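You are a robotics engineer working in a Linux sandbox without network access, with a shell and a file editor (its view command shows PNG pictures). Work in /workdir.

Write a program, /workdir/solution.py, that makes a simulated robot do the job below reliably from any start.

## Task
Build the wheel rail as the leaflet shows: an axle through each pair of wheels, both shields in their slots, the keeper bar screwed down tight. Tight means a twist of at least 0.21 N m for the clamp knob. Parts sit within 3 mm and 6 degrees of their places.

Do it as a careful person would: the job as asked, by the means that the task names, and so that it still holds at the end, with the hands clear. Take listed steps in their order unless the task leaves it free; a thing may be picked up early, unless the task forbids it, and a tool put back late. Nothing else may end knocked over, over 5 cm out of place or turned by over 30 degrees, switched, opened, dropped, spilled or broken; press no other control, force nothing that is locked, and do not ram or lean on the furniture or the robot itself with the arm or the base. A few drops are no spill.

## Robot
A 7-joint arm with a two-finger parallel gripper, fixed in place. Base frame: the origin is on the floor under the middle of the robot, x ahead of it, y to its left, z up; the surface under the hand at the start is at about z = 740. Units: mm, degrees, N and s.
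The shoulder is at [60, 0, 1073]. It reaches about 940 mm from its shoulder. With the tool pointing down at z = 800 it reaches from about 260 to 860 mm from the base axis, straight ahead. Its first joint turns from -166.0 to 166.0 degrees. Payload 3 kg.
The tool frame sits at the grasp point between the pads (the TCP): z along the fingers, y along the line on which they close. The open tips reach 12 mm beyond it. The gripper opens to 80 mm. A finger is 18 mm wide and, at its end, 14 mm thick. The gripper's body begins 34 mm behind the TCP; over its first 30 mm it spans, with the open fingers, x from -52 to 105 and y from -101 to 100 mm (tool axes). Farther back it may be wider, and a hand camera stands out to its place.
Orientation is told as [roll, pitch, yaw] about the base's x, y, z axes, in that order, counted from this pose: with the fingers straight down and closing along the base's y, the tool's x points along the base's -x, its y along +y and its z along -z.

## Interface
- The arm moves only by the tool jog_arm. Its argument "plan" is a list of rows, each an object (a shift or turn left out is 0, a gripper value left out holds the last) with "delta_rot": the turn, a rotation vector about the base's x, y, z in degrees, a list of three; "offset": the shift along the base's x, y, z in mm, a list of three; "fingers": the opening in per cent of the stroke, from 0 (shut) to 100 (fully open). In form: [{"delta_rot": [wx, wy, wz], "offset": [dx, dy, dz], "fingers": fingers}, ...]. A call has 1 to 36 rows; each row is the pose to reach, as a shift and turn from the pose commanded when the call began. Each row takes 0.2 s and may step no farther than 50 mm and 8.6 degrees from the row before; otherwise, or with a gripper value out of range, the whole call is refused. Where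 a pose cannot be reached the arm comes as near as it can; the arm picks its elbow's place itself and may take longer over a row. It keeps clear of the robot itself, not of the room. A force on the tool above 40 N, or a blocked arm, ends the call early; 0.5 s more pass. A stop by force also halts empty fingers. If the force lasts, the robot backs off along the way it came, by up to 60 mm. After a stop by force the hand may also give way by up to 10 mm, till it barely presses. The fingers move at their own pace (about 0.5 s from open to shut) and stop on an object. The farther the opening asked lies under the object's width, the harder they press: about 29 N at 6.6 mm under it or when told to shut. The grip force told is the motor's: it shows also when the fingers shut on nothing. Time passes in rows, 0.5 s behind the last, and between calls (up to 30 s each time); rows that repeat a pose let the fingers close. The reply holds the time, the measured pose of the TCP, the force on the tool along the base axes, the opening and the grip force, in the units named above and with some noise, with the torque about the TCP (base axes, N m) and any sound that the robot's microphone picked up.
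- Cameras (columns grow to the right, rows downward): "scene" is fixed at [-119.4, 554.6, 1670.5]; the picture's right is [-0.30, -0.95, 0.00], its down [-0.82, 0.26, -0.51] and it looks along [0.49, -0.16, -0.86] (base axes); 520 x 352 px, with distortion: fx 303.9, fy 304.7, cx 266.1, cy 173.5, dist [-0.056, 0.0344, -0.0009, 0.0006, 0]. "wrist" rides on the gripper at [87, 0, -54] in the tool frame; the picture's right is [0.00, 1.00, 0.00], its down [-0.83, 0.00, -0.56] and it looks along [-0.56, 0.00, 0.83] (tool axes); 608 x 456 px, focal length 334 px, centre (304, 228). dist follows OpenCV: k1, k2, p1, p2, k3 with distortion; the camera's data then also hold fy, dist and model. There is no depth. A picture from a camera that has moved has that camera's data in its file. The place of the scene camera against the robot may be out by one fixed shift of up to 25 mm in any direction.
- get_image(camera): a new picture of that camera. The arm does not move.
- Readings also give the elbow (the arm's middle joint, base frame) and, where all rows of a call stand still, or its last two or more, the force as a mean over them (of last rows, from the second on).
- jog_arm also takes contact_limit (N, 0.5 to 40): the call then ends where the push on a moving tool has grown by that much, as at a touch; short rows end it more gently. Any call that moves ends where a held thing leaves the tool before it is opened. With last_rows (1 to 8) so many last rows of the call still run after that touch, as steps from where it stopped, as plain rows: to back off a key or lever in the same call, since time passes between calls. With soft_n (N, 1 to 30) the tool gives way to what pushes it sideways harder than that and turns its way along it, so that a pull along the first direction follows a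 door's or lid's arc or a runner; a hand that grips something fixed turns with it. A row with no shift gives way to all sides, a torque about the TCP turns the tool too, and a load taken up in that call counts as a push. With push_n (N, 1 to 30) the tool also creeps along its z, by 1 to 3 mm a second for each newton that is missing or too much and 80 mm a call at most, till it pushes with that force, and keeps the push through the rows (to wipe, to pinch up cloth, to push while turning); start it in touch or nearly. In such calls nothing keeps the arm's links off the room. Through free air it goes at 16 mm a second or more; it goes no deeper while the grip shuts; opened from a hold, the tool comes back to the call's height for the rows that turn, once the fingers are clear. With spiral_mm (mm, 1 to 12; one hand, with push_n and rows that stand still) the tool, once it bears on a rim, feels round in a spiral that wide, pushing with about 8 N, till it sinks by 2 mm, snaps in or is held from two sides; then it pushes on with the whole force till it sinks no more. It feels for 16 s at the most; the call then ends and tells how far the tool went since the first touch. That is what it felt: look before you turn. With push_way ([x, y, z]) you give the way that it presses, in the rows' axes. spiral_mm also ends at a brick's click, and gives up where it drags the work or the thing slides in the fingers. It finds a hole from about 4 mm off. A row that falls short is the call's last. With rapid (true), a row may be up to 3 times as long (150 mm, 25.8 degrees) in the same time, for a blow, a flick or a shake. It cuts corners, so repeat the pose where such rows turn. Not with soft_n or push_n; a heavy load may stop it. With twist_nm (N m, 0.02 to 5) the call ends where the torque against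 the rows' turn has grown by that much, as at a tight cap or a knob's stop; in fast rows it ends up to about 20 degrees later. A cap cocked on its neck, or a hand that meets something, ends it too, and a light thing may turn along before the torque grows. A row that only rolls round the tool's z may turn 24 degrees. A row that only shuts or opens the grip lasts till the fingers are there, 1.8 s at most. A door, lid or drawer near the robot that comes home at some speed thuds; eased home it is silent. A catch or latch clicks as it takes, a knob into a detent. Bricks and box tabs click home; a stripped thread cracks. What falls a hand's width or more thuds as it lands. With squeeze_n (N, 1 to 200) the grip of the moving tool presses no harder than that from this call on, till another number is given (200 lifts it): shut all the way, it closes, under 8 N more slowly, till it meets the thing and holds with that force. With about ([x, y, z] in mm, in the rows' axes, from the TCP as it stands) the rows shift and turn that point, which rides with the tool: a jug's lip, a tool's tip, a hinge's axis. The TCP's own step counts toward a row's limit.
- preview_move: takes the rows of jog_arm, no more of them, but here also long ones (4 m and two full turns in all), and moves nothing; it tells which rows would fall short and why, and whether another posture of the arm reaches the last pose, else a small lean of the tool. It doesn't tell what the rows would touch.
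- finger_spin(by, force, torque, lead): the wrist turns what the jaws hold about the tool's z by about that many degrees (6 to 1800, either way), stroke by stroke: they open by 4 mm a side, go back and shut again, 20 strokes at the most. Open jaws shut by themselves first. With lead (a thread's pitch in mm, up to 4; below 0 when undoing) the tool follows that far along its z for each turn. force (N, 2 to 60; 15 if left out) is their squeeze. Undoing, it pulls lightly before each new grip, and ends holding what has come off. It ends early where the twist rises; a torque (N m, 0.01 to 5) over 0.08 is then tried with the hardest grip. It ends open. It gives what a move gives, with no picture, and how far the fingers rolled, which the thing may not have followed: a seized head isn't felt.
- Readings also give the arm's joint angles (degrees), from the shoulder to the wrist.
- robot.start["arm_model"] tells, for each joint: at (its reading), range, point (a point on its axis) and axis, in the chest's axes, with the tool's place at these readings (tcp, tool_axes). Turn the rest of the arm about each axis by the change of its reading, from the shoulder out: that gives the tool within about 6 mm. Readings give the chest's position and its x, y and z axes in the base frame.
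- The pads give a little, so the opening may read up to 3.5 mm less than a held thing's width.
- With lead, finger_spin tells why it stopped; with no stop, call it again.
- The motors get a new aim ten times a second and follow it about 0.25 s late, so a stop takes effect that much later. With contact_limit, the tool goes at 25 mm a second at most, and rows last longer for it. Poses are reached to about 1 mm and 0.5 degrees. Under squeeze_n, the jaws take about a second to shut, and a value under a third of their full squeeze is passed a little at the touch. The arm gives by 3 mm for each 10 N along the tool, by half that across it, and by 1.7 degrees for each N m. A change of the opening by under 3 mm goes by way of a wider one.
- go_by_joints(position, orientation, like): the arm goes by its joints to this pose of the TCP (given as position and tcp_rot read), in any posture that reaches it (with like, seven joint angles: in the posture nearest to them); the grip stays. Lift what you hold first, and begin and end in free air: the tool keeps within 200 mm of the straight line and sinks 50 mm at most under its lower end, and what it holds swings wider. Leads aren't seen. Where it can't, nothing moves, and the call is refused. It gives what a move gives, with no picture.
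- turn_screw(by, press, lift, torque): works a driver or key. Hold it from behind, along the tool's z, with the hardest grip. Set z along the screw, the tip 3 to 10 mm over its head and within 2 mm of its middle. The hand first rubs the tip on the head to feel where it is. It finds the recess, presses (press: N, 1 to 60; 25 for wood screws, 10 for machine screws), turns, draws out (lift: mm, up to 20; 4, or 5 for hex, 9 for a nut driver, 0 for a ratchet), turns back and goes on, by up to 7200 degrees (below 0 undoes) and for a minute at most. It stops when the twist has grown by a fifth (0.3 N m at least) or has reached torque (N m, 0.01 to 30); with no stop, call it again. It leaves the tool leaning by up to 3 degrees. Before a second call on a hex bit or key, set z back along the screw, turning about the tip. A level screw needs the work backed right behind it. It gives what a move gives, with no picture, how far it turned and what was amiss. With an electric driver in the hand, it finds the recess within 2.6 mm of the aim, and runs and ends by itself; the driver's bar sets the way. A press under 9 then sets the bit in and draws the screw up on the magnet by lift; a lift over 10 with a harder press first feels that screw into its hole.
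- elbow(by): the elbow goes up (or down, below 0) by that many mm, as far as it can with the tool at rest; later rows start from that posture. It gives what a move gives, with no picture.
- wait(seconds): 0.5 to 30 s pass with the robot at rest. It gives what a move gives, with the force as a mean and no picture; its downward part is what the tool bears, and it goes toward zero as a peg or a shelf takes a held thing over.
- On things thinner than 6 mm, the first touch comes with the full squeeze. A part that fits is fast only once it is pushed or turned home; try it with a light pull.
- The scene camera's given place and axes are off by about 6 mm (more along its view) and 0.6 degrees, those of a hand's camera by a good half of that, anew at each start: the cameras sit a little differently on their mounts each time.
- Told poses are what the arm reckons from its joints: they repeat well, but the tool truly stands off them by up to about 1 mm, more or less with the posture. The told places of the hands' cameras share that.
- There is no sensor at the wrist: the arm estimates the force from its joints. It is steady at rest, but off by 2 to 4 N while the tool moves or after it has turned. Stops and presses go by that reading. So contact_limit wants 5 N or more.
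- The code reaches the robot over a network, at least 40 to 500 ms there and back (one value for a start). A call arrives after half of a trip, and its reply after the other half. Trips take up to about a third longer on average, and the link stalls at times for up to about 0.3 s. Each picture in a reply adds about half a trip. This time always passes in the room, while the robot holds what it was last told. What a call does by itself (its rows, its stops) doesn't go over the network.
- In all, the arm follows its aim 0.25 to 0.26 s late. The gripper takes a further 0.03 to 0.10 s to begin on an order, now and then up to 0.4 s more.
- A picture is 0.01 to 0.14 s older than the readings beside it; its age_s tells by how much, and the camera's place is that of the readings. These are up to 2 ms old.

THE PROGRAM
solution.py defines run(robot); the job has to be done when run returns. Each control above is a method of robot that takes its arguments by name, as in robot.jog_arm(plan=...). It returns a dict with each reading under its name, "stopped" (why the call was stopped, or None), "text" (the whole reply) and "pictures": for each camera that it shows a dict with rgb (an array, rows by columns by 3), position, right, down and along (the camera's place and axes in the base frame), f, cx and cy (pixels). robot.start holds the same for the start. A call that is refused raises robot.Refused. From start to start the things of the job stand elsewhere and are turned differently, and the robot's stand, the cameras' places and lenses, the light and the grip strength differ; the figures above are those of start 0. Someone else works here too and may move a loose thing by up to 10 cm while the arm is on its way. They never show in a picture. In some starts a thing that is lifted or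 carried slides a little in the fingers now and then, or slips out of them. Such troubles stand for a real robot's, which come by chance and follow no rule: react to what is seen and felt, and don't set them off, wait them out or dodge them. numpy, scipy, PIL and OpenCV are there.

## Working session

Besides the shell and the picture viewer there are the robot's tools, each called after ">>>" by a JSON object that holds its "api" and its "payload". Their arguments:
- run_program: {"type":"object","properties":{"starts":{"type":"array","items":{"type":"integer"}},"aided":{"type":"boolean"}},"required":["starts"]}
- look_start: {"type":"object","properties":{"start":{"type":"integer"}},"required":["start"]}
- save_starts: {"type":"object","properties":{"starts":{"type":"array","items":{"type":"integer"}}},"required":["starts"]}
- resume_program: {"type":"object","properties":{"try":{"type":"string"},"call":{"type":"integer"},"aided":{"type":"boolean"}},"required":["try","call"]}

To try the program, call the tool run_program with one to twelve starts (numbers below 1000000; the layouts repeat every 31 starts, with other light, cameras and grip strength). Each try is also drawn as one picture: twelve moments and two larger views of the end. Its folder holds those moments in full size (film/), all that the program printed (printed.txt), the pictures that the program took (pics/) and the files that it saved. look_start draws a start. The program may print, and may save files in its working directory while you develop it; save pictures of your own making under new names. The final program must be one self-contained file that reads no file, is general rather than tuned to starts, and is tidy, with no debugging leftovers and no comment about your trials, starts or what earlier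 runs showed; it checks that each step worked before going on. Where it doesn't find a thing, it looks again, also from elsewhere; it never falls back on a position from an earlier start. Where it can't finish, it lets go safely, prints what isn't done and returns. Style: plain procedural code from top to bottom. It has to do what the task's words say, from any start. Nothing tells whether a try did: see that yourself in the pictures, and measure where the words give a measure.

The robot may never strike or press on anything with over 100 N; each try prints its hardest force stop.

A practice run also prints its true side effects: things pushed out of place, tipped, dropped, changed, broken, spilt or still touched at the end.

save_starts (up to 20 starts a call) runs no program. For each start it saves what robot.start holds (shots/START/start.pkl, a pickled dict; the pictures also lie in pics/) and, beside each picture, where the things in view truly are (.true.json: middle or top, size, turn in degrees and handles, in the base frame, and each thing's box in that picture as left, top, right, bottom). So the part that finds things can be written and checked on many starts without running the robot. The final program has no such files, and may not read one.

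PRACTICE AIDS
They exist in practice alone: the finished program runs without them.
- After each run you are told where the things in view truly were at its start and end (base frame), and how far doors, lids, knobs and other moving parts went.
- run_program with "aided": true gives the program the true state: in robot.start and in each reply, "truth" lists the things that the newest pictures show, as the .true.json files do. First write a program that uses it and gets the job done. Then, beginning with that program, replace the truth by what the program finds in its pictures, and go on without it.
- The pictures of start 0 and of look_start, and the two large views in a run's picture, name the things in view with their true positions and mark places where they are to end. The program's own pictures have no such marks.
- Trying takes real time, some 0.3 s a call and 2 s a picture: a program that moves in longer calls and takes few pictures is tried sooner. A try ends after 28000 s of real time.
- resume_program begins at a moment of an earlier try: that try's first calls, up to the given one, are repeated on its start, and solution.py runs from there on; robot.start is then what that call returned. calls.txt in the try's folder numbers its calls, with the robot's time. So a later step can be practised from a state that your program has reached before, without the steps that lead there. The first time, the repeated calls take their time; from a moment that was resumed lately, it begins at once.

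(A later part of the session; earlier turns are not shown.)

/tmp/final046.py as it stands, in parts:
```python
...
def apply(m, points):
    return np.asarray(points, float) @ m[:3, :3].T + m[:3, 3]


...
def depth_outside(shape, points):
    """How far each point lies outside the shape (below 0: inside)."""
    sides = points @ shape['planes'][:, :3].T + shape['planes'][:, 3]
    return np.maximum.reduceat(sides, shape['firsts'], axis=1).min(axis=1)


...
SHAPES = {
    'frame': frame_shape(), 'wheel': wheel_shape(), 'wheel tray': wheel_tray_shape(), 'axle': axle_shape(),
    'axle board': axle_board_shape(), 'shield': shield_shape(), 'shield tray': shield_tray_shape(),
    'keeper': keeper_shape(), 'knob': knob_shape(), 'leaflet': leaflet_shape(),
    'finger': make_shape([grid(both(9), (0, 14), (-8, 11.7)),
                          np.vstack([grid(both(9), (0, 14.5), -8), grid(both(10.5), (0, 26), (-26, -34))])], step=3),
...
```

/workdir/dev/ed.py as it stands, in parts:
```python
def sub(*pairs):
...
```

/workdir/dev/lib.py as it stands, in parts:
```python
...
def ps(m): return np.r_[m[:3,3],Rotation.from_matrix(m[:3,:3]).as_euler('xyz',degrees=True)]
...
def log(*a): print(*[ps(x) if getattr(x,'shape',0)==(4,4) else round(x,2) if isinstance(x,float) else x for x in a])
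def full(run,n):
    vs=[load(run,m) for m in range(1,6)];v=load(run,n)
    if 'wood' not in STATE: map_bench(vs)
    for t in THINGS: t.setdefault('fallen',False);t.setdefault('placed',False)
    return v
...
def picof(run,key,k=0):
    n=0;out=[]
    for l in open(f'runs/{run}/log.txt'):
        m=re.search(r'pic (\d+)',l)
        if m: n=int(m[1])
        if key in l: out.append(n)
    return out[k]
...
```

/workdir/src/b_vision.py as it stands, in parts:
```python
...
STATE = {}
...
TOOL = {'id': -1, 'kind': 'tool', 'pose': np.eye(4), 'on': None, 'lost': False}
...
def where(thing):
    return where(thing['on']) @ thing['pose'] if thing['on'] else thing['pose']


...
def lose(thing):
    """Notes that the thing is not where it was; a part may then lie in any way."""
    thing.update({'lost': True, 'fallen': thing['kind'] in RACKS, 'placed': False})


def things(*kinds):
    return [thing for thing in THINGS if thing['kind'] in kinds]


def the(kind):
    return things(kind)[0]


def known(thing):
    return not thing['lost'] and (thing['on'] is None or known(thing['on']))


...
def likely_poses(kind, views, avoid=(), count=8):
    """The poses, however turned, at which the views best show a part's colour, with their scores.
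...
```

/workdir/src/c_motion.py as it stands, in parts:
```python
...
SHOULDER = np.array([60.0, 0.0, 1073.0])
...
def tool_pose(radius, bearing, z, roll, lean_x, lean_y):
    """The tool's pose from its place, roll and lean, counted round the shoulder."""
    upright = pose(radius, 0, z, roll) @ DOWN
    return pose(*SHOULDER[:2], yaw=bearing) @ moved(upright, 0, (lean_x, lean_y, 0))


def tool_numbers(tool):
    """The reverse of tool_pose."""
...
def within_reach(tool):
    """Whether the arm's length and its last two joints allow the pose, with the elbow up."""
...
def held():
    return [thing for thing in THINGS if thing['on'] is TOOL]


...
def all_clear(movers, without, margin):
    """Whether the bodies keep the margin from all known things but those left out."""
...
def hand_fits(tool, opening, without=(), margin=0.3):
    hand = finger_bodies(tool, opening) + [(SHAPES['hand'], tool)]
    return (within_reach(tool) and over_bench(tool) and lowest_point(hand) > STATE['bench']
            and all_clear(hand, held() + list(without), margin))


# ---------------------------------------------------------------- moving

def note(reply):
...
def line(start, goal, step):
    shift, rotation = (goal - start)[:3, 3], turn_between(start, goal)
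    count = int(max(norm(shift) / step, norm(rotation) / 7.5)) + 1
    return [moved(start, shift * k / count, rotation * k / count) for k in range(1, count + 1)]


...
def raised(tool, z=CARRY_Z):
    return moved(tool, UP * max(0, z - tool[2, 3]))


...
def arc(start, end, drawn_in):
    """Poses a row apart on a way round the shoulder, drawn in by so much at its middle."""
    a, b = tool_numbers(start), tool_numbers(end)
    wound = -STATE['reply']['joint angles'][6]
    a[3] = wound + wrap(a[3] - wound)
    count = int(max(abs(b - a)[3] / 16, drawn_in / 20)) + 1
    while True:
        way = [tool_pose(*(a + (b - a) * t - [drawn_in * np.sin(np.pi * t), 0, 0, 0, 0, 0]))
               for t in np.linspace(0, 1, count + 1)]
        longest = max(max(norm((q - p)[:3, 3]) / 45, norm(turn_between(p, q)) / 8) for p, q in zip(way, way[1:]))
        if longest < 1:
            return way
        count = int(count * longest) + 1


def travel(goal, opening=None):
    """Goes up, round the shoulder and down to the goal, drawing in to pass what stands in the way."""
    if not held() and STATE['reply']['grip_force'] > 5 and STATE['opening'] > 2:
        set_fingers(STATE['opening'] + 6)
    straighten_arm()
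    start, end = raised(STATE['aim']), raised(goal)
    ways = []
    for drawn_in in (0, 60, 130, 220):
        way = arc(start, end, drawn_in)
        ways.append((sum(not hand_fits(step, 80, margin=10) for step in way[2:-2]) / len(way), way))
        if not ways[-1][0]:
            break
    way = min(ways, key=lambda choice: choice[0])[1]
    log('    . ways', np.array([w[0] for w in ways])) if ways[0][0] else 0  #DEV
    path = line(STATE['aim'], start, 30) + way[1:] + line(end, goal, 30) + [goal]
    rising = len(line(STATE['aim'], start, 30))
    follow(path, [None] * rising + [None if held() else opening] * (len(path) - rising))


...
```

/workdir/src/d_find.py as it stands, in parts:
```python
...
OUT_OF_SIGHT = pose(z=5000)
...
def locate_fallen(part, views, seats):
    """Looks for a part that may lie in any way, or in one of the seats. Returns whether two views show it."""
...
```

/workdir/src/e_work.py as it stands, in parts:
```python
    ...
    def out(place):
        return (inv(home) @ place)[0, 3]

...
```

```bash
cd /workdir; cat src/b_vision.py
```

```text
# ---------------------------------------------------------------- what is known

STATE = {}
THINGS = []
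TOOL = {'id': -1, 'kind': 'tool', 'pose': np.eye(4), 'on': None, 'lost': False}


def add_thing(kind, place, on=None):
    """Notes a thing; with `on`, its pose counts from that thing and rides with it."""
    THINGS.append({'id': len(THINGS), 'kind': kind, 'pose': place, 'on': on, 'lost': on is None,
                   'fallen': False, 'placed': False, 'least share': 0.3, 'shoves': 0, 'strokes': 0})
    return THINGS[-1]


def where(thing):
    return where(thing['on']) @ thing['pose'] if thing['on'] else thing['pose']


def set_place(thing, place, on):
    thing['on'], thing['pose'] = on, inv(where(on)) @ place if on else place


def lose(thing):
    """Notes that the thing is not where it was; a part may then lie in any way."""
    thing.update({'lost': True, 'fallen': thing['kind'] in RACKS, 'placed': False})


def things(*kinds):
    return [thing for thing in THINGS if thing['kind'] in kinds]


def the(kind):
    return things(kind)[0]


def known(thing):
    return not thing['lost'] and (thing['on'] is None or known(thing['on']))


def bodies(among=THINGS, without=()):
    return [(SHAPES[t['kind']], where(t)) for t in among if t not in without and known(t)]


def finger_bodies(tool, opening):
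    return [(SHAPES['finger'], tool @ pose(yaw=yaw) @ pose(y=opening / 2)) for yaw in (0, 180)]


# ---------------------------------------------------------------- pictures

WOOD_CHROMA = np.array([0.18, -0.22])
EDGE_MIN = 3.5


def make_view(picture, tool, opening):
    rgb = picture['rgb'].astype(np.float32)
    return {'rgb': rgb, 'tones': 16 * np.sqrt(cv2.GaussianBlur(rgb, (0, 0), 0.6) + 10), 'tool': tool,
            'fingers': finger_bodies(tool, opening), 'f': picture['f'],
            'centre': np.array([picture['cx'], picture['cy']]) - 0.5}


def camera(view):
    return view['tool'] @ STATE['mount']


def project(view, points):
    """Pixels of the points, and which of them lie in the picture."""
    local = apply(inv(camera(view)), points)
    pixels = view['centre'] + view['f'] * local[:, :2] / np.maximum(local[:, 2:], 1)
    size = view['rgb'].shape[1::-1]
    return pixels, (local[:, 2] > 10) & (pixels > 3).all(axis=1) & (pixels < np.subtract(size, 4)).all(axis=1)


def hidden(points, eye, obstacles, grown=-0.1):
    """Which points have an obstacle, grown by so much, between them and the eye."""
    out = np.zeros(len(points), bool)
    for shape, place in obstacles:
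        to_local = inv(place)
        start, end = apply(to_local, points), apply(to_local, eye)
        ray = end - start + 1e-9
        a, b = (shape['low'] - grown - start) / ray, (shape['high'] + grown - start) / ray
        near = ~out & (np.minimum(a, b).max(axis=1).clip(0) < np.maximum(a, b).min(axis=1))
        if near.any():
            normals, offsets = shape['planes'][:, :3], shape['planes'][:, 3] - grown
            at_start, at_end = start[near] @ normals.T + offsets, normals @ end + offsets
            crossing = at_start / (at_start - at_end + 1e-9)
            enter = np.where(at_start > 0, np.where(at_end > 0, 2, crossing), 0)
            leave = np.where((at_start <= 0) & (at_end > 0), crossing, 1)
            out[near] = (np.maximum.reduceat(enter, shape['firsts'], axis=1)
                         < np.minimum.reduceat(leave, shape['firsts'], axis=1)).any(axis=1)
    return out


def in_sight(view, points, obstacles):
    seen = project(view, points)[1]
    eye = camera(view)[:3, 3]
    seen[seen] = ~hidden(points[seen], eye, view['fingers'], 0.6)
    seen[seen] = ~hidden(points[seen], eye, obstacles)
    return seen


def chroma(view):
    """Log red and log blue against green, and log green."""
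    logs = np.log(cv2.GaussianBlur(view['rgb'], (0, 0), 0.7) + 8)
    return np.dstack([logs[..., 0] - logs[..., 1], logs[..., 2] - logs[..., 1], logs[..., 1]])


def balance_colours(views):
    """Takes the bench's wood, the commonest warm colour, as the reference for all colours."""
    pixels = np.vstack([chroma(view)[::4, ::4].reshape(-1, 3) for view in views])
    wood = np.median(pixels[pixels[:, 0] - pixels[:, 1] > 0.3], axis=0)
    for _ in range(3):
        wood = np.median(pixels[norm(pixels[:, :2] - wood[:2], axis=1) < 0.12], axis=0)
    STATE['cast'] = wood - np.r_[WOOD_CHROMA, 0]


def colours(view):
    if 'colours' not in view:
        red, blue, light = (chroma(view) - STATE['cast']).transpose(2, 0, 1)
        grey = np.hypot(red + 0.01, blue - 0.025) < 0.1
        contrast = cv2.morphologyEx(light, cv2.MORPH_GRADIENT, np.ones((7, 7)))
        streaks = sum(cv2.morphologyEx(light, way, np.ones((9, 9))) for way in (cv2.MORPH_TOPHAT, cv2.MORPH_BLACKHAT))
        view['colours'] = {
            'wood': np.hypot(red - WOOD_CHROMA[0], blue - WOOD_CHROMA[1]) < 0.11,
            'grey': grey & (light > -0.8), 'black': (light < -0.7) & (np.hypot(red, blue) < 0.2),
            'plain': grey & (contrast < 0.12),
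            'shiny': (cv2.blur(streaks, (5, 5)) > 0.13) & (np.hypot(red, blue) < 0.22),
            'yellow': (blue < -0.25) & (red < -0.25 * blue), 'green': (red < -0.065) & (blue < -0.3 * red),
            'orange': (red > 0.36) & (blue < -0.4 * red), 'red': (red > 0.3) & (blue > -0.3 * red),
            'brass': (red > 0.1) & (blue < -0.4) & (blue < -1.7 * red)}
    return view['colours']


def coloured(view, colour, points):
    column, row = project(view, points)[0].round().astype(int).T
    return colours(view)[colour][row, column]


def colour_share(thing, views):
    """The share of a thing's marks in sight that show its colour."""
    hits, obstacles = [], bodies(without=[thing] if thing['kind'] in ONE_COLOURED else [])
    for view, (colour, marks) in product(views, SHAPES[thing['kind']]['marks']):
        points = apply(where(thing), marks)
        hits += list(coloured(view, colour, points[in_sight(view, points, obstacles)]))
    return np.mean(hits) if len(hits) > 2 else 0.0


# ---------------------------------------------------------------- finding things roughly

CELL = 4
CELL_XS, CELL_YS = np.arange(-400, 1100, CELL), np.arange(-1000, 1050, CELL)


def uncovered(view, covers):
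    """1 in the pixels that neither the fingers nor the covers take up, else 0."""
    free = np.ones(view['rgb'].shape[:2], np.float32)
    for shape, place in view['fingers'] + covers:
        points = apply(place, shape['edges'][:, 0])
        pixels, inside = project(view, points[apply(inv(camera(view)), points)[:, 2] > 10])
        if inside.any():
            outline = cv2.convexHull(pixels.astype(np.int32))
            cv2.fillConvexPoly(free, outline, 0)
            cv2.polylines(free, [outline], True, 0, 7)
    return free


def cells_to_pixels(view, z):
    lens = np.array([[view['f'], 0, view['centre'][0]], [0, view['f'], view['centre'][1]], [0, 0, 1]])
    cells = np.array([[0, CELL, CELL_XS[0]], [CELL, 0, CELL_YS[0]], [0, 0, z], [0, 0, 1]])
    return lens @ inv(camera(view))[:3] @ cells


def plan_map(views, frees, colour, z, doubt=0.1):
    """Seen from above: how far the views agree that the colour lies at that height."""
    total, count = 0.3 * doubt, doubt
    for view, free in zip(views, frees):
        layers = cv2.warpPerspective(np.dstack([colours(view)[colour] * free, free]), cells_to_pixels(view, z),
                                     (len(CELL_YS), len(CELL_XS)), flags=cv2.INTER_LINEAR | cv2.WARP_INVERSE_MAP)
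        total, count = total + layers[..., 0], count + layers[..., 1]
    return total / np.maximum(count, 3 * doubt)


def likely_places(marks, views, covers, z, yaws, count=3):
    """The level poses at height z at which the views best show the marks, with their scores."""
    margin = 300 // CELL
    rows, columns = len(CELL_XS), len(CELL_YS)
    frees = [uncovered(view, covers) for view in views]
    maps = {(colour, h): np.pad((plan_map(views, frees, colour, z + h) * 100).astype(np.int16), margin)
            for colour, points in marks for h in set(points[:, 2])}
    best, best_yaw = np.zeros((rows, columns), np.int16), np.zeros((rows, columns))
    for yaw in yaws:
        score = np.zeros_like(best)
        for colour, points in marks:
            cells = (apply(pose(yaw=yaw), points)[:, :2] / CELL).round().astype(int) + margin
            for (i, j), h in zip(cells, points[:, 2]):
                score += maps[colour, h][i:i + rows, j:j + columns]
        best_yaw[score > best] = yaw
        best = np.maximum(best, score)
    places = []
    for _ in range(count):
        i, j = np.unravel_index(best.argmax(), best.shape)
        score = best[i, j] / 100 / sum(len(points) for _, points in marks)
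        places.append((score, pose(CELL_XS[i], CELL_YS[j], z, best_yaw[i, j])))
        cv2.circle(best, (int(j), int(i)), 24 // CELL, 0, -1)
    return places


def work_area():
    """1 in the cells that were bare wood at the start or lie by a board."""
    area = cv2.erode(STATE['wood'], np.ones((3, 3)), borderValue=0)
    for shape, place in bodies(things(*BOARD_TOPS)):
        corners = apply(place, grid(*zip(shape['low'] - 50, shape['high'] + 50)))
        cells = (corners[:, 1::-1] - [CELL_YS[0], CELL_XS[0]]) / CELL
        cv2.fillConvexPoly(area, cv2.convexHull(cells.astype(np.int32)), 1)
    return area


def unexplained(view, kind):
    """1 in the pixels where no other thing could be taken for a part of that kind, else 0."""
    drawings = [(shape, place @ pose(0, 26, 39)) for shape, place in bodies(things('leaflet'))]
    free = uncovered(view, bodies(things(kind)) + drawings)
    if kind == 'axle':
        free *= cv2.warpPerspective(work_area(), cells_to_pixels(view, STATE['bench']), free.shape[::-1])
        for thing in filter(known, THINGS):
            for column, row in visible_edges(thing, view)[1].round().astype(int).tolist():
                cv2.circle(free, (column, row), 4, 0, -1)
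    return free


def likely_poses(kind, views, avoid=(), count=8):
    """The poses, however turned, at which the views best show a part's colour, with their scores.
    They are bred from random poses, away from the places to avoid."""
    chance = STATE['chance']
    colour, edges = SHAPES[kind]['marks'][0][0], SHAPES[kind]['edges']
    edges = chance.permutation(edges[edges[:, 0, 2] > 10] if kind == 'knob' else edges)[:90]
    marks, halo = (edges[:, 0] + out * (edges[:, 2] + edges[:, 3]) for out in (-1.3 if kind == 'axle' else -0.6, 4))
    frees = [unexplained(view, kind) for view in views]
    corner = np.array([CELL_XS[0], CELL_YS[0], STATE['bench'] - 2])
    volume = np.dstack([plan_map(views, frees, colour, corner[2] + z, 1) for z in range(0, 120, CELL)])
    cells = np.argwhere(volume > 0.4)
    for place in avoid:
        cells = cells[norm((corner + CELL * cells - place[:3, 3])[:, :2], axis=1) > 70]
    if not len(cells):
        return []
    weights = volume[tuple(cells.T)].astype(float) ** 10
    angles = np.c_[chance.uniform(-180, 180, 20000), chance.laplace(0, 12, 20000), chance.uniform(-180, 180, 20000)]
    tries = np.c_[corner + CELL * chance.choice(cells, 20000, p=weights / weights.sum()), angles]
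    tries[:, :3] -= Rotation.from_euler('xyz', angles, degrees=True).apply(chance.choice(marks, 20000))

    def score(numbers, points):
        turns = Rotation.from_euler('xyz', numbers[:, 3:], degrees=True).as_matrix()
        points = (turns @ points.T + (numbers[:, :3] - corner)[..., None]) / CELL
        return map_coordinates(volume, points.transpose(1, 0, 2), order=1).mean(axis=1)

    def merit(numbers):
        return score(numbers, marks) - 0.35 * score(numbers, halo) - (kind == 'axle') * abs(numbers[:, 4]) / 250

    tries = tries[np.argsort(-merit(tries))[:400]]
    sizes = norm([marks[:, [1, 2]], marks[:, [0, 2]], marks[:, [0, 1]]], axis=2).max(axis=1)
    for step in np.geomspace(8, 0.7, 16):
        brood = tries + chance.normal(0, step, (16, *tries.shape)) * np.r_[0.6, 0.6, 0.6, np.degrees(1 / sizes)]
        brood[0] = tries
        scores = merit(brood.reshape(-1, 6)).reshape(16, -1)
        tries = brood[scores.argmax(axis=0), np.arange(len(tries))]
    poses = []
    for k in np.argsort(-scores.max(axis=0)):
        place = pose(*tries[k, :3], *tries[k, :2:-1])
        apart = [depth_outside(SHAPES[kind], apply(inv(other) @ place, marks)).max() for _, other in poses]
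        if len(poses) < count and min(apart, default=np.inf) > 5:
            poses.append((score(tries[[k]], marks)[0], place))
    return poses


# ---------------------------------------------------------------- measuring things by their edges

def visible_edges(thing, view):
    """Points on the edges and outlines that the view shows, with their pixels and normals."""
    place, edges = where(thing), SHAPES[thing['kind']]['edges']
    to_eye = apply(inv(place), camera(view)[:3, 3]) - edges[:, 0]
    left, right = ((edges[:, side] * to_eye).sum(axis=1) > 0 for side in (2, 3))
    sharp = (edges[:, 2] * edges[:, 3]).sum(axis=1) < 0.7
    edges = edges[(left != right) | sharp & left]
    points = apply(place, edges[:, 0])
    pixels = project(view, points)[0]
    along = project(view, apply(place, edges[:, 0] + 0.1 * edges[:, 1]))[0] - pixels
    along /= norm(along, axis=1, keepdims=True) + 1e-12
    spacing = np.where(abs(along) > 0.7, 4, 2)
    keep = np.unique(np.c_[pixels // spacing, spacing], axis=0, return_index=True)[1]
    keep = keep[in_sight(view, points[keep], bodies())]
    return points[keep], pixels[keep], along[keep, ::-1] * [1, -1]


def edge_profiles(view, pixels, normals, reach):
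    """The strength of edges across each pixel, in half pixels from -reach to reach."""
    steps = np.arange(-2 * reach - 1, 2 * reach + 2) / 2
    tones = 0
    for aside in (-1.5, 0, 1.5):
        at = (pixels + normals[:, ::-1] * [aside, -aside])[:, None] + normals[:, None] * steps[:, None]
        tones = tones + cv2.remap(view['tones'], at.astype(np.float32), None, cv2.INTER_CUBIC,
                                  borderMode=cv2.BORDER_REPLICATE) / 3
    return norm(tones[:, 2:] - tones[:, :-2], axis=2)


def nearest_edges(profiles):
    """For each profile: the offset in pixels of its clearest edge, and whether there is one."""
    before, here, after = profiles[:, :-2], profiles[:, 1:-1], profiles[:, 2:]
    offsets = (np.arange(here.shape[1]) - here.shape[1] // 2) / 2
    peaks = (here >= before) & (here > after) & (here > EDGE_MIN)
    best = np.arange(len(here)), (peaks * np.sqrt(here) / (1 + (offsets / offsets[-1]) ** 2)).argmax(axis=1)
    curve = np.minimum(before[best] - 2 * here[best] + after[best], -1e-6)
    return offsets[best[1]] + 0.25 * (before[best] - after[best]) / curve * peaks[best], peaks[best]


def edge_evidence(thing, views, axes, reach):
    """Edge profiles, and how each edge shifts with the thing (6 columns) and with the camera (6 more)."""
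    profiles, slopes = [np.zeros((0, 4 * reach + 1))], [np.zeros((0, 12))]
    for view in views:
        points, pixels, normals = visible_edges(thing, view)
        if len(points):
            eye = camera(view)
            local = apply(inv(eye), points)
            pull = np.c_[normals, -(normals * local[:, :2]).sum(axis=1) / local[:, 2]] * view['f'] / local[:, 2:]
            world = pull @ eye[:3, :3].T
            lever = np.radians(np.cross(points - where(thing)[:3, 3], world))
            in_tool = -world @ view['tool'][:3, :3]
            tool_lever = np.radians(np.cross(apply(inv(view['tool']), points), in_tool))
            slopes.append(np.c_[world @ axes, lever @ axes, in_tool, tool_lever])
            profiles.append(edge_profiles(view, pixels, normals, reach))
    return np.vstack(profiles), np.vstack(slopes)


def best_guess(profiles, slopes, spread):
    """Tries many small changes of pose and returns the one that lays most edges on edges."""
    chance = np.random.default_rng(0)
    some = chance.permutation(len(slopes))[:400]
    strength, slopes = profiles[some] / (profiles[some] + 2 * EDGE_MIN), slopes[some]
    middle, best = strength.shape[1] // 2, np.zeros(len(spread))
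    for scale in (1, 0.4, 0.15):
        width = 1 + 2 * int(0.25 * scale * np.median(norm(slopes * spread, axis=1)))
        blurred = cv2.blur(maximum_filter1d(strength, width, axis=1), (width, 1))
        tries = (best + chance.uniform(-scale, scale, (1500, len(spread))) * spread).clip(-spread, spread)
        tries[0] = best
        columns = (2 * tries @ slopes.T + middle).round().astype(int).clip(0, 2 * middle)
        scores = blurred[np.arange(len(slopes)), columns].mean(axis=1)
        best = tries[(scores - 0.004 * ((tries / spread) ** 2).sum(axis=1)).argmax()]
    return best


def fit(thing, views, spread, axes=np.eye(3), mount_spread=(1e-4,) * 6):
    """Moves the thing, by about the spread at most (3 shifts, 3 turns), till its edges lie on those
    in the views, and with a mount spread the camera too. Returns the share of its edges found;
    edges that run a rare way count more."""
    spread, total = np.r_[spread, mount_spread], np.zeros(12)
    share = 0.0
    for reach in (30, 4, 3, 2, 2):
        profiles, slopes = edge_evidence(thing, views, axes, reach)
        if len(slopes) < 12:
            return 0.0
        if reach > 4:
            change = best_guess(profiles, slopes, spread)
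        else:
            offsets, found = nearest_edges(profiles)
            change, prior = np.zeros(12), (3 / spread) ** 2
            for _ in range(5):
                weighted = slopes.T * found / (1 + ((offsets - slopes @ change) * 4 / reach) ** 2)
                change = np.linalg.solve(weighted @ slopes + np.diag(prior), weighted @ offsets - prior * total)
            telling = slopes[:, :3] ** 2
            share = np.average(found & (abs(offsets - slopes @ change) < 0.8),
                               weights=1 + telling @ (1 / (telling.mean(axis=0) + 0.05 * telling.mean())))
        total += change
        set_place(thing, moved(where(thing), axes @ change[:3], axes @ change[3:6]), thing['on'])
        STATE['mount'] = moved(np.eye(4), change[6:9], change[9:]) @ STATE['mount']
    return share


def best_fit(thing, starts, views, spread, axes):
    """Fits the thing from each starting pose and keeps the best fit, the first unless another is clearly better."""
    fits = []
    for thing['pose'] in starts:
        fits.append((fit(thing, views, spread, axes) * (0.84 if fits else 1), thing['pose']))
    log('    . fits', np.array([f[0] for f in fits])) if len(fits) > 1 else 0  #DEV
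    share, thing['pose'] = max(fits, key=lambda result: result[0])
    return share


def level(shift, yaw, height=0.01, tilt=0.001):
    """The spread for a thing that stands on something level."""
    return shift, shift, height, tilt, tilt, yaw
```

```bash
cd /workdir; grep -n -A22 'pic 147' runs/054_start28/log.txt | cut -c1-260
```

```text
1164:1019   pic 147
1165-1019 measure keeper 0.74 0.99 [0.12 0.13 0.05 0.32 -0.02 0.03]
1166-1023     . 15  [603.1 189.2 881.2] [-0.01 0.48 -0.80] [0.25 -0.12 0.07] [0.2, -1.4, -1.5] -0.34 30.20 0.10 [14, 20, 4, 121, -2, 39, -17] 
1167-1023   pic 148
1168-1023 measure keeper 0.75 0.99 [-0.00 0.03 0.02 0.01 0.01 -0.01]
1169-1027     . 4 {'contact_limit': 12} [602.9 188.9 803.0] [-0.22 0.19 -0.18] [0.26 -0.11 -0.02] [-0.9, -1.1, 1.5] 0.16 30.20 0.10 [15, 30, 3, 120, -3, 30, -16] 
1170-1029     . 6 {'contact_limit': 9} [603.0 189.0 781.3] [0.28 0.43 0.12] [0.26 -0.11 -0.02] [-0.9, 0.0, 0.9] -0.13 30.20 0.10 [15, 33, 3, 119, -3, 28, -16] 
1171-1031     . 2 {'squeeze_n': 200} [603.0 188.7 781.4] [0.28 0.13 0.22] [-0.09 0.00 -0.11] [-0.5, 0.5, -1.0] 0.08 15.80 26.90 [15, 33, 3, 119, -4, 28, -16] 
1172-1031 gripped keeper 15.80 [0.49 -0.17 0.12] [574.5 19.2 781.2 19.0 0.01 1.11] 16.00 True
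1173-1032     . 4  [602.4 188.6 801.1] [-0.40 -0.01 -0.15] [0.02 0.06 0.02] [-0.4, 0.1, -4.5] 0.06 15.80 27.10 [15, 30, 3, 120, -3, 30, -16] 
1174-1036     . 17  [353.5 443.8 881.7] [-0.58 -0.18 -0.30] [-0.03 0.24 0.08] [1.2, 1.9, -4.8] 0.08 15.80 26.30 [26, 16, 29, 130, -13, 35, -61] 
1175-1036   pic 149
1176-1036     . fits [0.88 0.74 0.60 0.43 0.33]
1177-1036 held keeper 0.88 [-0.00 -0.06 -1.81] [-0.00 0.69 0.07]
1178-1036 measure frame 0.52 0.77 [-0.28 -0.02 0.00 0.00 -0.00 -0.38]
1179-1039     . 4  [354.9 446.2 828.2] [0.80 2.37 8.40] [0.40 -0.31 0.08] [0.1, 1.2, 17.0] 0.15 15.80 27.00 [29, 24, 25, 130, -20, 28, -57] 
1180-1039 TROUBLE a move fell short (out of reach) [354.9 446.2 828.2 -179.5 0.80 -52.4] 15.80
1181-1039   pic 150
1182-1042     . 9  [224.5 267.8 873.5] [-0.86 -1.84 -8.50] [-0.42 0.14 -0.05] [0.2, 3.1, -4.3] 0.04 15.80 27.20 [31, -17, 33, 170, 23, 25, -94] 
1183-1042 TROUBLE a move fell short (out of reach) [224.5 267.8 873.5 179.6 0.50 -43.8] 15.80
1184-1042   pic 151
1185-1042 TROUBLE the hand has no room to put the keeper in [224.5 267.8 873.5 179.6 0.50 -43.8] 15.80
1186-1042   pic 152
```

```bash
cd /workdir; cat dev/ed.py; rm -rf /tmp/src054; cp -r src /tmp/src054
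cat > /tmp/e.py <<'EOF'
exec(open('dev/ed.py').read())
sub('''    """Poses a row apart on a way round the shoulder, drawn in by so much at its middle."""''',
'''    """Poses a row apart on a way round the shoulder, drawn in by so much along half an ellipse."""''')
sub('''        way = [tool_pose(*(a + (b - a) * t - [drawn_in * np.sin(np.pi * t), 0, 0, 0, 0, 0]))
               for t in np.linspace(0, 1, count + 1)]
''','''        way = []
        for t in np.linspace(0, 1, count + 1):
            along = (1 - np.cos(np.pi * t)) / 2 if drawn_in else t
            way.append(tool_pose(*(a + (b - a) * along - [drawn_in * np.sin(np.pi * t), 0, 0, 0, 0, 0])))
''')
sub('''def travel(goal, opening=None):''','''def risk_of(way):
    """The share of the way on which the hand has no room, plus that on which what it carries has none."""
    hand = sum(not hand_fits(tool, 80, margin=10) for tool in way[2:-2])
    load = sum(not all_clear([(SHAPES[part['kind']], tool @ part['pose'])], held(), margin)
               for part, tool, margin in product(held(), way[1:-1], (0, 15)))
    return (hand + load) / len(way)


def travel(goal, opening=None):''')
sub('''        ways.append((sum(not hand_fits(step, 80, margin=10) for step in way[2:-2]) / len(way), way))''',
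'''        ways.append((risk_of(way), way))''')
EOF
python /tmp/e.py
cat > dev/t_carry.py <<'EOF'
exec(open('dev/lib.py').read())
def gap(part,way):
    if not known(the('leaflet')): return None
    L=inv(where(the('leaflet')));S=SHAPES[part['kind']]
    way=[t for p,q in zip(way,way[1:]) for t in line(p,q,10)]
    return min(depth_outside(SHAPES['leaflet'],apply(L@t@part['pose'],S['edges'][::5,0])).min() for t in way)
for r in sorted(sum((glob.glob('runs/'+p) for p in sys.argv[1:]),[])):
    run=r[5:];n=0;L=open(r+'/log.txt').read().split('\n');out=[]
    for i,l in enumerate(L):
        m=re.search(r'pic (\d+)',l)
        if m: n=int(m[1])
        m=re.search(r'gripped (shield|keeper) \S+ \[.*?\] \[(.*?)\]',l)
        if m:
            tn=[float(x) for x in m[2].split()];j=eval(re.findall(r'\[[-\d, ]+\]',L[i-1])[-1])
            full(run,n+1)
            if not held(): continue
            STATE['reply']={'joint angles':j}
            s,e=raised(tool_pose(*tn)),raised(TOOL['pose'])
            res=[]
            for d in (0,60,130,220):
                w=arc(s,e,d);k=risk_of(w);g=gap(held()[0],w);res.append((d,round(k,2),g and round(g),len(w)))
                if not k: break
            out.append((m[1][0],res if len(res)>1 else res[0][2]))
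    print(run,out)
EOF
python dev/t_carry.py 054_start28 '046_*' '041_*' '039_*' '035_*'
```

```text
def sub(*pairs):
    import glob
    for a,b in zip(pairs[::2],pairs[1::2]):
        key=a[0] if isinstance(a,tuple) else a
        hits=[f for f in sorted(glob.glob('/workdir/src/*.py')) for _ in range(open(f).read().count(key))]
        if len(hits)!=1: print('!! SKIPPED',len(hits),key[:70]);continue
        s=open(hits[0]).read()
        if isinstance(a,tuple):
            i=s.index(a[0]);j=s.index(a[1],i+1) if a[1] else len(s);s=s[:i]+b+s[j:]
        else: s=s.replace(a,b)
        open(hits[0],'w').write(s)
035_start100 [('s', 117), ('s', 201), ('k', 152)]
035_start101 [('s', 100), ('s', 179), ('k', 124)]
035_start102 [('s', 146), ('s', 231), ('k', 185)]
035_start104 [('s', 139), ('s', 221), ('k', 168)]
035_start108 [('s', 121), ('s', 205), ('k', 157)]
035_start112 [('s', 150), ('s', 232), ('k', 180)]
035_start113 [('s', 156), ('s', 241), ('k', 195)]
035_start120 [('s', 111), ('s', 197), ('k', 149)]
035_start121 [('s', 124), ('s', 208), ('k', 159)]
035_start94 [('s', 98), ('s', 182), ('k', 136)]
035_start96 [('s', 128), ('s', 208), ('k', 155)]
035_start99 [('s', 99), ('s', 181), ('k', 130)]
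039_start124 []
039_start126 [('s', 107), ('s', 190), ('k', 141)]
039_start128 [('s', 84), ('s', 166), ('k', 116)]
039_start129 [('s', 116), ('s', 199), ('k', 151)]
039_start134 [('s', 125), ('s', 209), ('k', 163)]
039_start136 [('s', 98), ('s', 182), ('k', 133)]
039_start137 [('s', 135), ('s', 218), ('k', 170)]
039_start138 [('s', 126), ('s', 206), ('k', 155)]
039_start140 [('s', 102), ('s', 184), ('k', 133)]
039_start141 [('s', 147), ('s', 230), ('k', 177)]
039_start142 [('s', 106), ('s', 186)]
039_start145 [('s', 123), ('s', 206), ('k', 160)]
041_start146 [('s', 100), ('s', 179), ('k', 125)]
041_start147 [('s', 128), ('s', 212), ('k', 160)]
041_start148 [('s', 99), ('s', 184), ('k', 134)]
041_start149 [('s', 97), ('s', 176), ('k', 121)]
041_start150 [('s', 147), ('s', 230), ('k', 184)]
041_start151 [('s', 114), ('s', 196), ('k', 148)]
041_start152 [('s', 125), ('s', 208), ('k', 161)]
041_start153 [('s', 103), ('s', 186), ('k', 137)]
041_start154 [('s', 88), ('s', 170), ('k', 117)]
041_start155 [('s', 118), ('s', 202)]Traceback (most recent call last):
  File "/workdir/dev/t_carry.py", line 8, in <module>
    run=r[5:];n=0;L=open(r+'/log.txt').read().split('\n');out=[]
                    ~~~~^^^^^^^^^^^^^^
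FileNotFoundError: [Errno 2] No such file or directory: 'runs/046_start156/log.txt'
```

```bash
cd /workdir; python dev/t_carry.py '054_*'; sed -n 1187,1215p runs/054_start28/log.txt | cut -c1-230; cat runs/054_start28/printed.txt
```

```text
054_start12 []
054_start14 []
054_start18 [('s', 106), ('s', [(0, 0.13, 61, 15), (60, 0.39, 103, 23), (130, 0.39, 103, 23), (220, 0.0, 103, 23)]), ('s', 114), ('s', [(0, 0.6, 86, 15), (60, 0.3, 118, 23), (130, 0.0, 133, 23)]), ('k', 133)]
054_start2 [('s', 107)]
054_start21 [('s', 124)]
054_start25 []
054_start28 [('s', 122), ('s', 123), ('k', [(0, 0.54, -5, 13), (60, 0.0, 24, 19)]), ('k', 331), ('k', 333), ('k', 335), ('k', 334)]
054_start5 [('s', 117)]
054_start6 []
054_start7 [('s', 118), ('k', 152)]
1044     . 4  [225.4 269.6 882.2] [0.04 -0.04 0.20] [0.01 0.01 -0.05] [0.8, 1.7, -3.9] 0.11 15.80 27.10 [31, -19, 33, 170, 24, 27, -94] 
1044   pic 153
1044     . fits [0.90 0.77 0.75 0.45 0.67]
1044 held keeper 0.90 [-0.00 -0.02 0.23] [0.00 -2.48 -0.05]
1044 measure shield tray 0.89 1.00 [-0.99 0.98 0.00 0.00 0.00 0.01]
1046     . 4  [224.0 271.5 801.1] [-0.27 -0.52 -0.10] [0.13 -0.01 -0.01] [1.3, 1.8, -1.9] 0.02 15.80 27.20 [21, 5, 29, 167, -32, 8, -52] 
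1046 entry [0.88 0.56 -22.9 0.10 -0.09 0.01]
1050     . 12 {'contact_limit': 7} [224.6 272.0 779.2] [0.33 -0.02 2.00] [0.06 -0.08 -0.11] [0.3, -0.4, -4.6] 0.25 15.80 27.00 [31, 12, 15, 164, -51, 6, -37] ["stopped in row 12: the force on the tool changed by as much as was ask
1050 lowered 0 1.00
1051     . 3  [224.6 272.0 778.9] [0.00 0.00 -0.30] [0.00 0.00 0.00] [0.5, -1.7, -1.8] 0.02 25.90 0.30 [31, 12, 15, 163, -52, 6, -37] 
1052     . 2  [223.6 272.5 808.7] [-0.28 -0.12 -0.40] [-0.07 0.07 -0.00] [-0.2, -0.9, -3.2] 0.28 25.90 0.00 [18, 3, 34, 168, -23, 9, -59] 
1057     . 17  [262.7 310.4 904.8] [0.33 0.12 0.27] [0.19 0.19 0.07] [-2.3, -1.7, -2.3] 0.03 79.60 0.10 [5, 0, 49, 142, 3, 62, 6] 
1057   pic 154
1057 measure shield tray 0.80 1.00 [1.55 -0.61 0.00 0.00 -0.00 0.00]
1057 measure keeper 0.80 1.00 [0.12 0.88 2.80 -0.06 1.09 -0.01]
1059     . 3  [262.0 310.6 949.9] [-0.47 0.28 -0.10] [0.13 0.14 0.05] [-2.2, -0.4, -3.2] -0.09 79.60 0.10 [6, -7, 48, 141, 9, 70, 1] 
1061 straightened [6.2, -7.3, 48.6, 141.0, 9.4, 70.0, 1.8] [52.1, -4.7, 3.0, 141.1, 4.6, 69.5, 6.2]
1065     . 15  [228.0 268.8 882.7] [0.35 -0.54 0.70] [-0.16 0.04 0.02] [-1.5, -3.0, -1.4] -0.15 30.20 0.10 [46, -17, 13, 170, 11, 26, 93] 
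1065   pic 155
1065 measure shield tray 0.84 0.89 [0.26 -0.13 0.00 0.00 -0.00 -0.03]
1065 measure keeper 0.77 1.00 [-0.20 0.10 -0.01 0.34 0.03 0.03]
1067     . 4  [226.7 268.6 804.9] [-0.76 -0.41 0.44] [-0.08 0.04 0.12] [-2.6, -2.7, -0.3] -0.13 30.20 0.00 [44, 3, 13, 170, 2, 6, 99] 
1069     . 6 {'contact_limit': 9} [227.0 268.9 782.9] [-0.22 -0.49 0.43] [0.07 0.05 0.02] [0.8, -1.3, -0.6] -0.12 30.20 0.00 [51, 9, 6, 168, 1, 1, 99] 
1070     . 2 {'squeeze_n': 200} [227.6 268.5 782.6] [0.38 -0.89 0.13] [-0.08 0.04 0.02] [0.0, -0.8, -0.3] -0.03 15.80 27.30 [51, 9, 6, 168, 1, 1, 99] 
1070 gripped keeper 15.80 [0.17 0.50 0.44] [317.1 58.2 782.5 -102.0 1.04 -0.51] 16.00 True
1072     . 4  [227.7 268.7 802.5] [0.36 -0.42 -0.01] [0.02 -0.04 0.11] [1.2, -1.3, -4.1] -0.10 15.80 27.00 [48, 4, 9, 169, 3, 5, 98] 
1072 TROUBLE the hand has no room to put the keeper in [227.7 268.7 802.5 179.7 -1.10 136.3] 15.80
1072   pic 156
1072 TROUBLE the hand has no room to put the keeper in [227.7 268.7 802.5 179.7 -1.10 136.3] 15.80
FAILED 14
```

```bash
cd /workdir; cat > /tmp/e.py <<'EOF'
exec(open('dev/ed.py').read())
sub('''    load = sum(not all_clear([(SHAPES[part['kind']], tool @ part['pose'])], held(), margin)
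               for part, tool, margin in product(held(), way[1:-1], (0, 15)))
''','''    load = sum(not load_fits(part, tool, margin) for part, tool, margin in product(held(), way[1:-1], (0, 15)))
''')
sub('''# ---------------------------------------------------------------- moving
''','''def load_fits(part, tool, margin):
    """Whether the held part keeps the margin from all else and from the robot's column."""
    shape, place = SHAPES[part['kind']], tool @ part['pose']
    from_column = norm((apply(place, shape['box']) - SHOULDER)[:, :2], axis=1).min()
    return from_column > 130 + margin and all_clear([(shape, place)], [part], margin)


# ---------------------------------------------------------------- moving
''')
EOF
python /tmp/e.py; python dev/t_carry.py '054_start[12]8'; cat dev/t_seek2.py; ls dev
```

```text
054_start18 [('s', 106), ('s', [(0, 0.13, 61, 15), (60, 0.39, 103, 23), (130, 0.39, 103, 23), (220, 0.0, 103, 23)]), ('s', 114), ('s', [(0, 0.6, 86, 15), (60, 0.3, 118, 23), (130, 0.0, 133, 23)]), ('k', 133)]
054_start28 [('s', 122), ('s', 123), ('k', [(0, 0.54, -5, 13), (60, 0.0, 24, 19)]), ('k', 331), ('k', 333), ('k', 335), ('k', 334)]
exec(open('dev/lib.py').read())
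import re
cases=[]
for run in sorted(glob.glob('runs/02[2-9]_*')+glob.glob('runs/0[3-9]*')):
    if not os.path.exists(run+'/log.txt'): continue
    pics=[]
    for l in open(run+'/log.txt'):
        m=re.search(r'pic (\d+)',l)
        if m: pics.append(int(m[1]))
        m=re.search(r'sought (\w+) True \[(.*)\]',l)
        if m:
            v=list(map(float,m[2].split()))
            if (not cases or norm(np.subtract(cases[-1][3][:3],v[:3]))>25) and v[0]<950: cases.append((run[5:],pics[-3:],m[1],v))
cases+=[('023_start11',[59,60,61],'axle',[447,437,763,0,0,0]),('030_start1',[73,74,75],'shield',[375,398,742,90,0,-45]),('030_start2',[71,72,73],'shield',[449,364,742,90,0,-40]),
('030_start7',[61,62,63],'axle',[597,328,744,0,0,19]),('030_start7',[53,54,55],'axle',[590,325,744,0,0,7]),('030_start12',[58,59,60],'axle',[830,358,744,0,0,-133]),('030_start15',[43,44,45],'axle',[687,361,744,0,0,-125])]
cases=[c for c in cases if c[0]!='036_start5' or c[2]!='knob']+[('036_start5',[176,177,178],'knob',[402,332,758,90,0,0]),('036_start5',[152,153,154],'knob',[490,480,790,0,0,0])]
cases=[c for c in cases if c[2] in sys.argv[1:]]
log=lambda *a:0
out=[]
for k,(run,ns,kind,v) in enumerate(cases):
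    try: vs=[load(run,n) for n in ns]; full(run,ns[-1])
    except Exception as e: continue
    part=min([t for t in things(kind) if not t['placed']],key=lambda t:(not t['lost'] and not t['fallen'],norm(where(t)[:3,3]-v[:3])));lose(part);part['on']=None;part['pose']=OUT_OF_SIGHT
    t=time.time();ok=locate_fallen(part,vs,[]); d=norm(where(part)[:3,3]-v[:3])
    out.append(int(d) if ok else -1)
    if not ok or d>3: print(run,ns[-1],kind,sum(project(w,[v[:3]])[1][0] for w in vs),np.round(v).astype(int),ps(where(part)).round().astype(int) if ok else None)
print(out,round(time.time()-t,1))
base.py
build.py
drops.py
ed.py
ev.sh
exp0.py
exp1.py
fast.py
frame.pkl
inject.py
inject2.py
lib.py
lint.py
m2.pkl
meas.py
mk_axles.py
mk_parts.py
mont.py
ortho_all.py
rec.sh
resume.py
run_note.txt
settle.py
shields.py
show.py
slips.py
slips2.py
t.py
t_axle.py
t_carry.py
t_fall.py
t_find.py
t_grips.py
t_meas.py
t_pads.py
t_plan.py
t_seek.py
t_seek2.py
t_tread.py
t_why.py
tip.py
torque.py
tri.py
```

```bash
cd /workdir; cat > dev/t.py <<'EOF'
exec(open('dev/lib.py').read())
run='054_start18';n=0;L=open('runs/'+run+'/log.txt').read().split('\n')
for i,l in enumerate(L):
    m=re.search(r'pic (\d+)',l)
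    if m: n=int(m[1])
    m=re.search(r'gripped (shield|keeper) \S+ \[.*?\] \[(.*?)\]',l)
    if m:
        print(l)
        tn=[float(x) for x in m[2].split()];j=eval(re.findall(r'\[[-\d, ]+\]',L[i-1])[-1])
        full(run,n+1);STATE['reply']={'joint angles':j}
        s,e=raised(tool_pose(*tn)),raised(TOOL['pose']);p=held()[0];print(tool_numbers(e))
        for d in (0,60,130,220):
            w=arc(s,e,d)
            print(d,''.join('.H'[not hand_fits(t,80,margin=10)] for t in w),''.join('.R'[not within_reach(t)] for t in w),''.join('.L'[not load_fits(p,t,15)] for t in w))
EOF
python dev/t.py; (python dev/t_seek2.py shield > /tmp/seekS0.txt; python dev/t_seek2.py keeper knob > /tmp/seekK0.txt) 2>&1; cat /tmp/seekS0.txt /tmp/seekK0.txt; nproc
```

```text
1004 gripped shield 3.40 [0.20 -0.20 0.19] [464.8 53.9 787.9 85.1 0.00 0.00] 3.80 True
Still running in the background as job /tmp/bash_jobs.1000/79a58d7299ba (pid 18380).Traceback (most recent call last):
  File "/workdir/dev/t.py", line 11, in <module>
    s,e=raised(tool_pose(*tn)),raised(TOOL['pose']);p=held()[0];print(tool_numbers(e))
                                                      ~~~~~~^^^
IndexError: list index out of range
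```

```bash
cd /workdir; nproc; sed -i 's/        s,e=raised(tool_pose/        if not held(): continue\n        s,e=raised(tool_pose/' dev/t.py; python dev/t.py; cat /tmp/seekS0.txt
```

```text
2
1004 gripped shield 3.40 [0.20 -0.20 0.19] [464.8 53.9 787.9 85.1 0.00 0.00] 3.80 True
1110 gripped shield 45.10 [0.05 1.14 -0.64] [610.8 35.9 752.6 113.5 -0.07 0.17] 46.00 False
[557.63  19.23 882.    25.77   0.23   0.22]
0 ............... ............... ...............
60 ...................... ...................... ......................
130 ...................... ...................... ......................
220 ...................... ...................... ......................
1163 gripped shield 3.00 [-0.53 0.24 0.19] [652.8 25.0 777.3 20.2 -35.5 -13.1] 21.28 True
[721.19  52.91 882.    95.99   0.09   0.11]
0 ............... ............... ........LL.....
60 ....................... ....................... ..........LLLLLLLL.....
130 ....................... ....................... .........LLLLLLLLL.....
220 ....................... ....................... .......................
1208 gripped shield 3.40 [0.72 0.28 0.09] [422.9 54.4 787.9 84.7 0.00 0.00] 3.80 True
1314 gripped shield 45.10 [-0.28 0.18 -0.85] [606.1 76.0 753.3 73.0 0.26 1.06] 46.00 False
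[782.06  26.97 882.    18.33   0.06   0.13]
0 ................. ................. .................
60 ...................... ...................... ......................
130 ...................... ...................... ......................
220 ...................... ...................... ......................
1368 gripped shield 3.30 [-0.18 0.25 -0.14] [650.8 24.9 777.3 20.2 -35.4 -13.1] 21.28 True
[620.58  52.   882.    96.9    0.09   0.11]
0 ............... ............... .....LLLLLLLL..
60 ....................... ....................... ..........LLLLL........
130 ....................... ....................... .......................
220 ....................... ....................... .......................
1412 gripped keeper 15.90 [-0.02 0.12 0.06] [508.7 53.6 780.8 85.6 -0.26 -0.16] 16.00 True
1456 gripped keeper 15.90 [-0.06 0.31 -0.32] [562.2 53.0 775.6 89.4 0.12 -0.24] 16.00 True
1495 gripped keeper 15.90 [-0.15 0.40 0.16] [564.4 53.0 775.6 89.5 0.09 0.05] 16.00 True
[670.35  52.45 882.    96.75  -0.09  -0.11]
0 .... .... ....
60 ....... ....... .......
130 ........... ........... ...........
220 ................. ................. .................
024_start14 15 shield 3 [566 491 747 -87   0 132] [566 492 742  90   0 -48]
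024_start2 29 shield 3 [425 360 755  61   0 -40] [425 359 742 -90   0 -40]
026_start49 55 shield 3 [486 582 783   0   4 150] [503 575 779   1   2 152]
029_start34 15 shield 3 [594 192 769  89   0  45] None
030_start8 135 shield 3 [416 467 781  31   8 129] None
031_start7 138 shield 3 [247 392 763 -90   0 131] [245 393 760 -82   0 131]
031_start7 141 shield 3 [230 422 762 -85   0 132] [226 426 759 -70   0 132]
033_start8 21 shield 3 [692 247 768  89   0  41] [ 691  250  758   65    0 -139]
034_start15 143 shield 3 [785 297 769  90   0  16] None
034_start15 156 shield 3 [369 399 764  88   0 135] [370 398 759 -78   0 135]
034_start15 165 shield 3 [784 298 770  89   0  16] [806 301 758  61   0  16]
034_start7 103 shield 3 [227 363 759  31   0 -52] None
034_start7 177 shield 3 [715 260 768  90   0  19] None
036_start26 99 shield 3 [441 385 805  -8   0 -46] [439 385 811   8   0 134]
036_start5 88 shield 3 [428 392 742 -90   0 132] [445 373 742 -90   0 132]
036_start5 91 shield 3 [458 389 742 -90   0 132] [470 374 742 -90   0 -48]
036_start7 149 shield 3 [714 262 769  90   0  19] None
036_start7 179 shield 3 [716 258 768  90   0  18] None
045_start11 105 shield 3 [420 355 774  61   0 104] None
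045_start14 121 shield 3 [ 191  640  763  -89    0 -142] [ 191  639  757  -77    0 -142]
045_start14 127 shield 3 [782 176 770 -90   0  43] None
045_start19 123 shield 3 [734 186 769  90   0  41] None
054_start18 131 shield 3 [664 263 768  90   0  45] None
054_start18 153 shield 3 [663 262 768 -90   0  45] None
054_start5 182 shield 3 [602 503 775  43   7 -38] [604 507 772  38   5 -39]
[1, 0, 5, 13, 19, 2, -1, 0, 0, 0, 0, 2, -1, 0, 0, 0, 0, 0, 0, 0, 2, 0, 0, 0, 0, 0, 0, 3, 7, 0, 0, 1, 0, 0, 0, 0, 0, 0, 10, 0, 0, 0, 0, 0, 0, -1, 4, 24, -1, 0, -1, 0, 0, 0, 0, 0, 0, 0, 6, 0, 25, 19, 0, 0, 0, 0, -1, 0, 0, -1, 0, 0, 0, -1, 0, 0, 0, 6, -1, 0, -1, 0, 0, -1, 0, 0, -1, 0, 0, 0, 0, 4, 0, 0, 0, 1, 0] 4.7
```

```bash
cd /workdir; cat > /tmp/e.py <<'EOF'
exec(open('dev/ed.py').read())
sub('''drawn in by so much along half an ellipse."""''','''drawn in by so much, and up, along half an ellipse."""''')
sub('''            way.append(tool_pose(*(a + (b - a) * along - [drawn_in * np.sin(np.pi * t), 0, 0, 0, 0, 0])))
''','''            swerve = drawn_in * np.sin(np.pi * t)
            way.append(tool_pose(*(a + (b - a) * along + [-swerve, 0, 0.5 * swerve, 0, 0, 0])))
''')
sub('''        brood[0] = tries
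''','''        brood[0] = tries
        brood[1:4] = tries + chance.normal(0, (3, 3, 25, 0, 0, 90), (3, *tries.shape))
''')
EOF
python /tmp/e.py; python dev/t_carry.py '054_start[12]8'
cat > dev/t.py <<'EOF'
exec(open('dev/lib.py').read())
n=picof('054_start2','INJECTED',4)+4
cases=[('054_start2',n,[519,421,813]),('029_start34',15,[594,192,769]),('030_start8',135,[416,467,781]),('034_start15',143,[785,297,769]),('034_start7',103,[227,363,759]),('034_start7',177,[715,260,768]),('036_start7',149,[714,262,769]),('045_start11',105,[420,355,774]),('045_start14',127,[782,176,770]),('054_start18',131,[664,263,768]),('033_start8',21,[692,247,768]),('034_start15',165,[784,298,770])]
log=lambda *a:0
kind='shield'
for run,n,v in cases:
    vs=[load(run,m) for m in (n-2,n-1,n)]; full(run,n)
    part=min([t for t in things(kind) if not t['placed']],key=lambda t:(not t['lost'] and not t['fallen'],norm(where(t)[:3,3]-v[:3])));lose(part);part['on']=None;part['pose']=OUT_OF_SIGHT
    g=likely_poses(kind,vs)[:2]
    ok=locate_fallen(part,vs,[]);print(run,n,v,ps(where(part)).round() if ok else None,[(round(float(s),2),ps(p).round()) for s,p in g])
EOF
python dev/t.py; cat /tmp/seekK0.txt
```

```text
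054_start18 [('s', 106), ('s', [(0, 0.13, 61, 15), (60, 0.0, 103, 23)]), ('s', 114), ('s', [(0, 0.6, 86, 15), (60, 0.0, 125, 23)]), ('k', 133)]
054_start28 [('s', 122), ('s', 123), ('k', [(0, 0.54, -5, 13), (60, 0.0, 30, 19)]), ('k', 331), ('k', 333), ('k', 335), ('k', 334)]
054_start2 108 [519, 421, 813] None [(0.81, array([550., 416., 763.,   6.,  -0., 131.])), (0.79, array([506., 472., 762.,  -1.,  -0., 131.]))]
029_start34 15 [594, 192, 769] [594. 192. 768. -90.   0.  45.] [(0.76, array([ 608.,  199.,  760., -159.,    0.,   45.])), (0.76, array([ 608.,  193.,  760., -179.,    0.,   46.]))]
030_start8 135 [416, 467, 781] None [(0.81, array([423., 469., 763., 173.,   0., -51.])), (0.81, array([ 418.,  477.,  762., -175.,   -1.,  128.]))]
034_start15 143 [785, 297, 769] None [(0.77, array([ 810.,  296.,  762., -169.,    0.,   16.])), (0.77, array([805., 306., 760., 165.,  -0.,  16.]))]
034_start7 103 [227, 363, 759] None [(0.79, array([ 235.,  367.,  760., -162.,   -0.,  -52.])), (0.8, array([238., 371., 759., 158.,  -0., 127.]))]
034_start7 177 [715, 260, 768] None [(0.77, array([ 740.,  260.,  761., -171.,    1.,   18.])), (0.76, array([ 747.,  262.,  759., -168.,    0.,   18.]))]
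036_start7 149 [714, 262, 769] None [(0.77, array([735., 271., 760., 163.,   0.,  18.])), (0.76, array([734., 274., 761., 175.,  -0.,  16.]))]
045_start11 105 [420, 355, 774] None [(0.81, array([ 424.,  364.,  761., -160.,   -0.,  103.])), (0.8, array([429., 355., 762.,  16.,  -0., 104.]))]
045_start14 127 [782, 176, 770] [782. 176. 770. -90.   0.  43.] [(0.8, array([ 789.,  176.,  761., -165.,    0.,   43.])), (0.77, array([799., 177., 763., 175.,   1.,  43.]))]
054_start18 131 [664, 263, 768] None [(0.78, array([ 673.,  259.,  761., -174.,   -0.,   47.])), (0.77, array([ 673.,  264.,  759.,  158.,   -0., -134.]))]
033_start8 21 [692, 247, 768] None [(0.76, array([ 699.,  244.,  760., -165.,    0.,   41.])), (0.77, array([ 710.,  258.,  759., -156.,    0.,   41.]))]
034_start15 165 [784, 298, 770] [ 806.  301.  759.  -62.   -0. -164.] [(0.77, array([ 805.,  307.,  762., -178.,   -0.,   12.])), (0.77, array([806., 308., 762., 171.,   0.,  19.]))]
```

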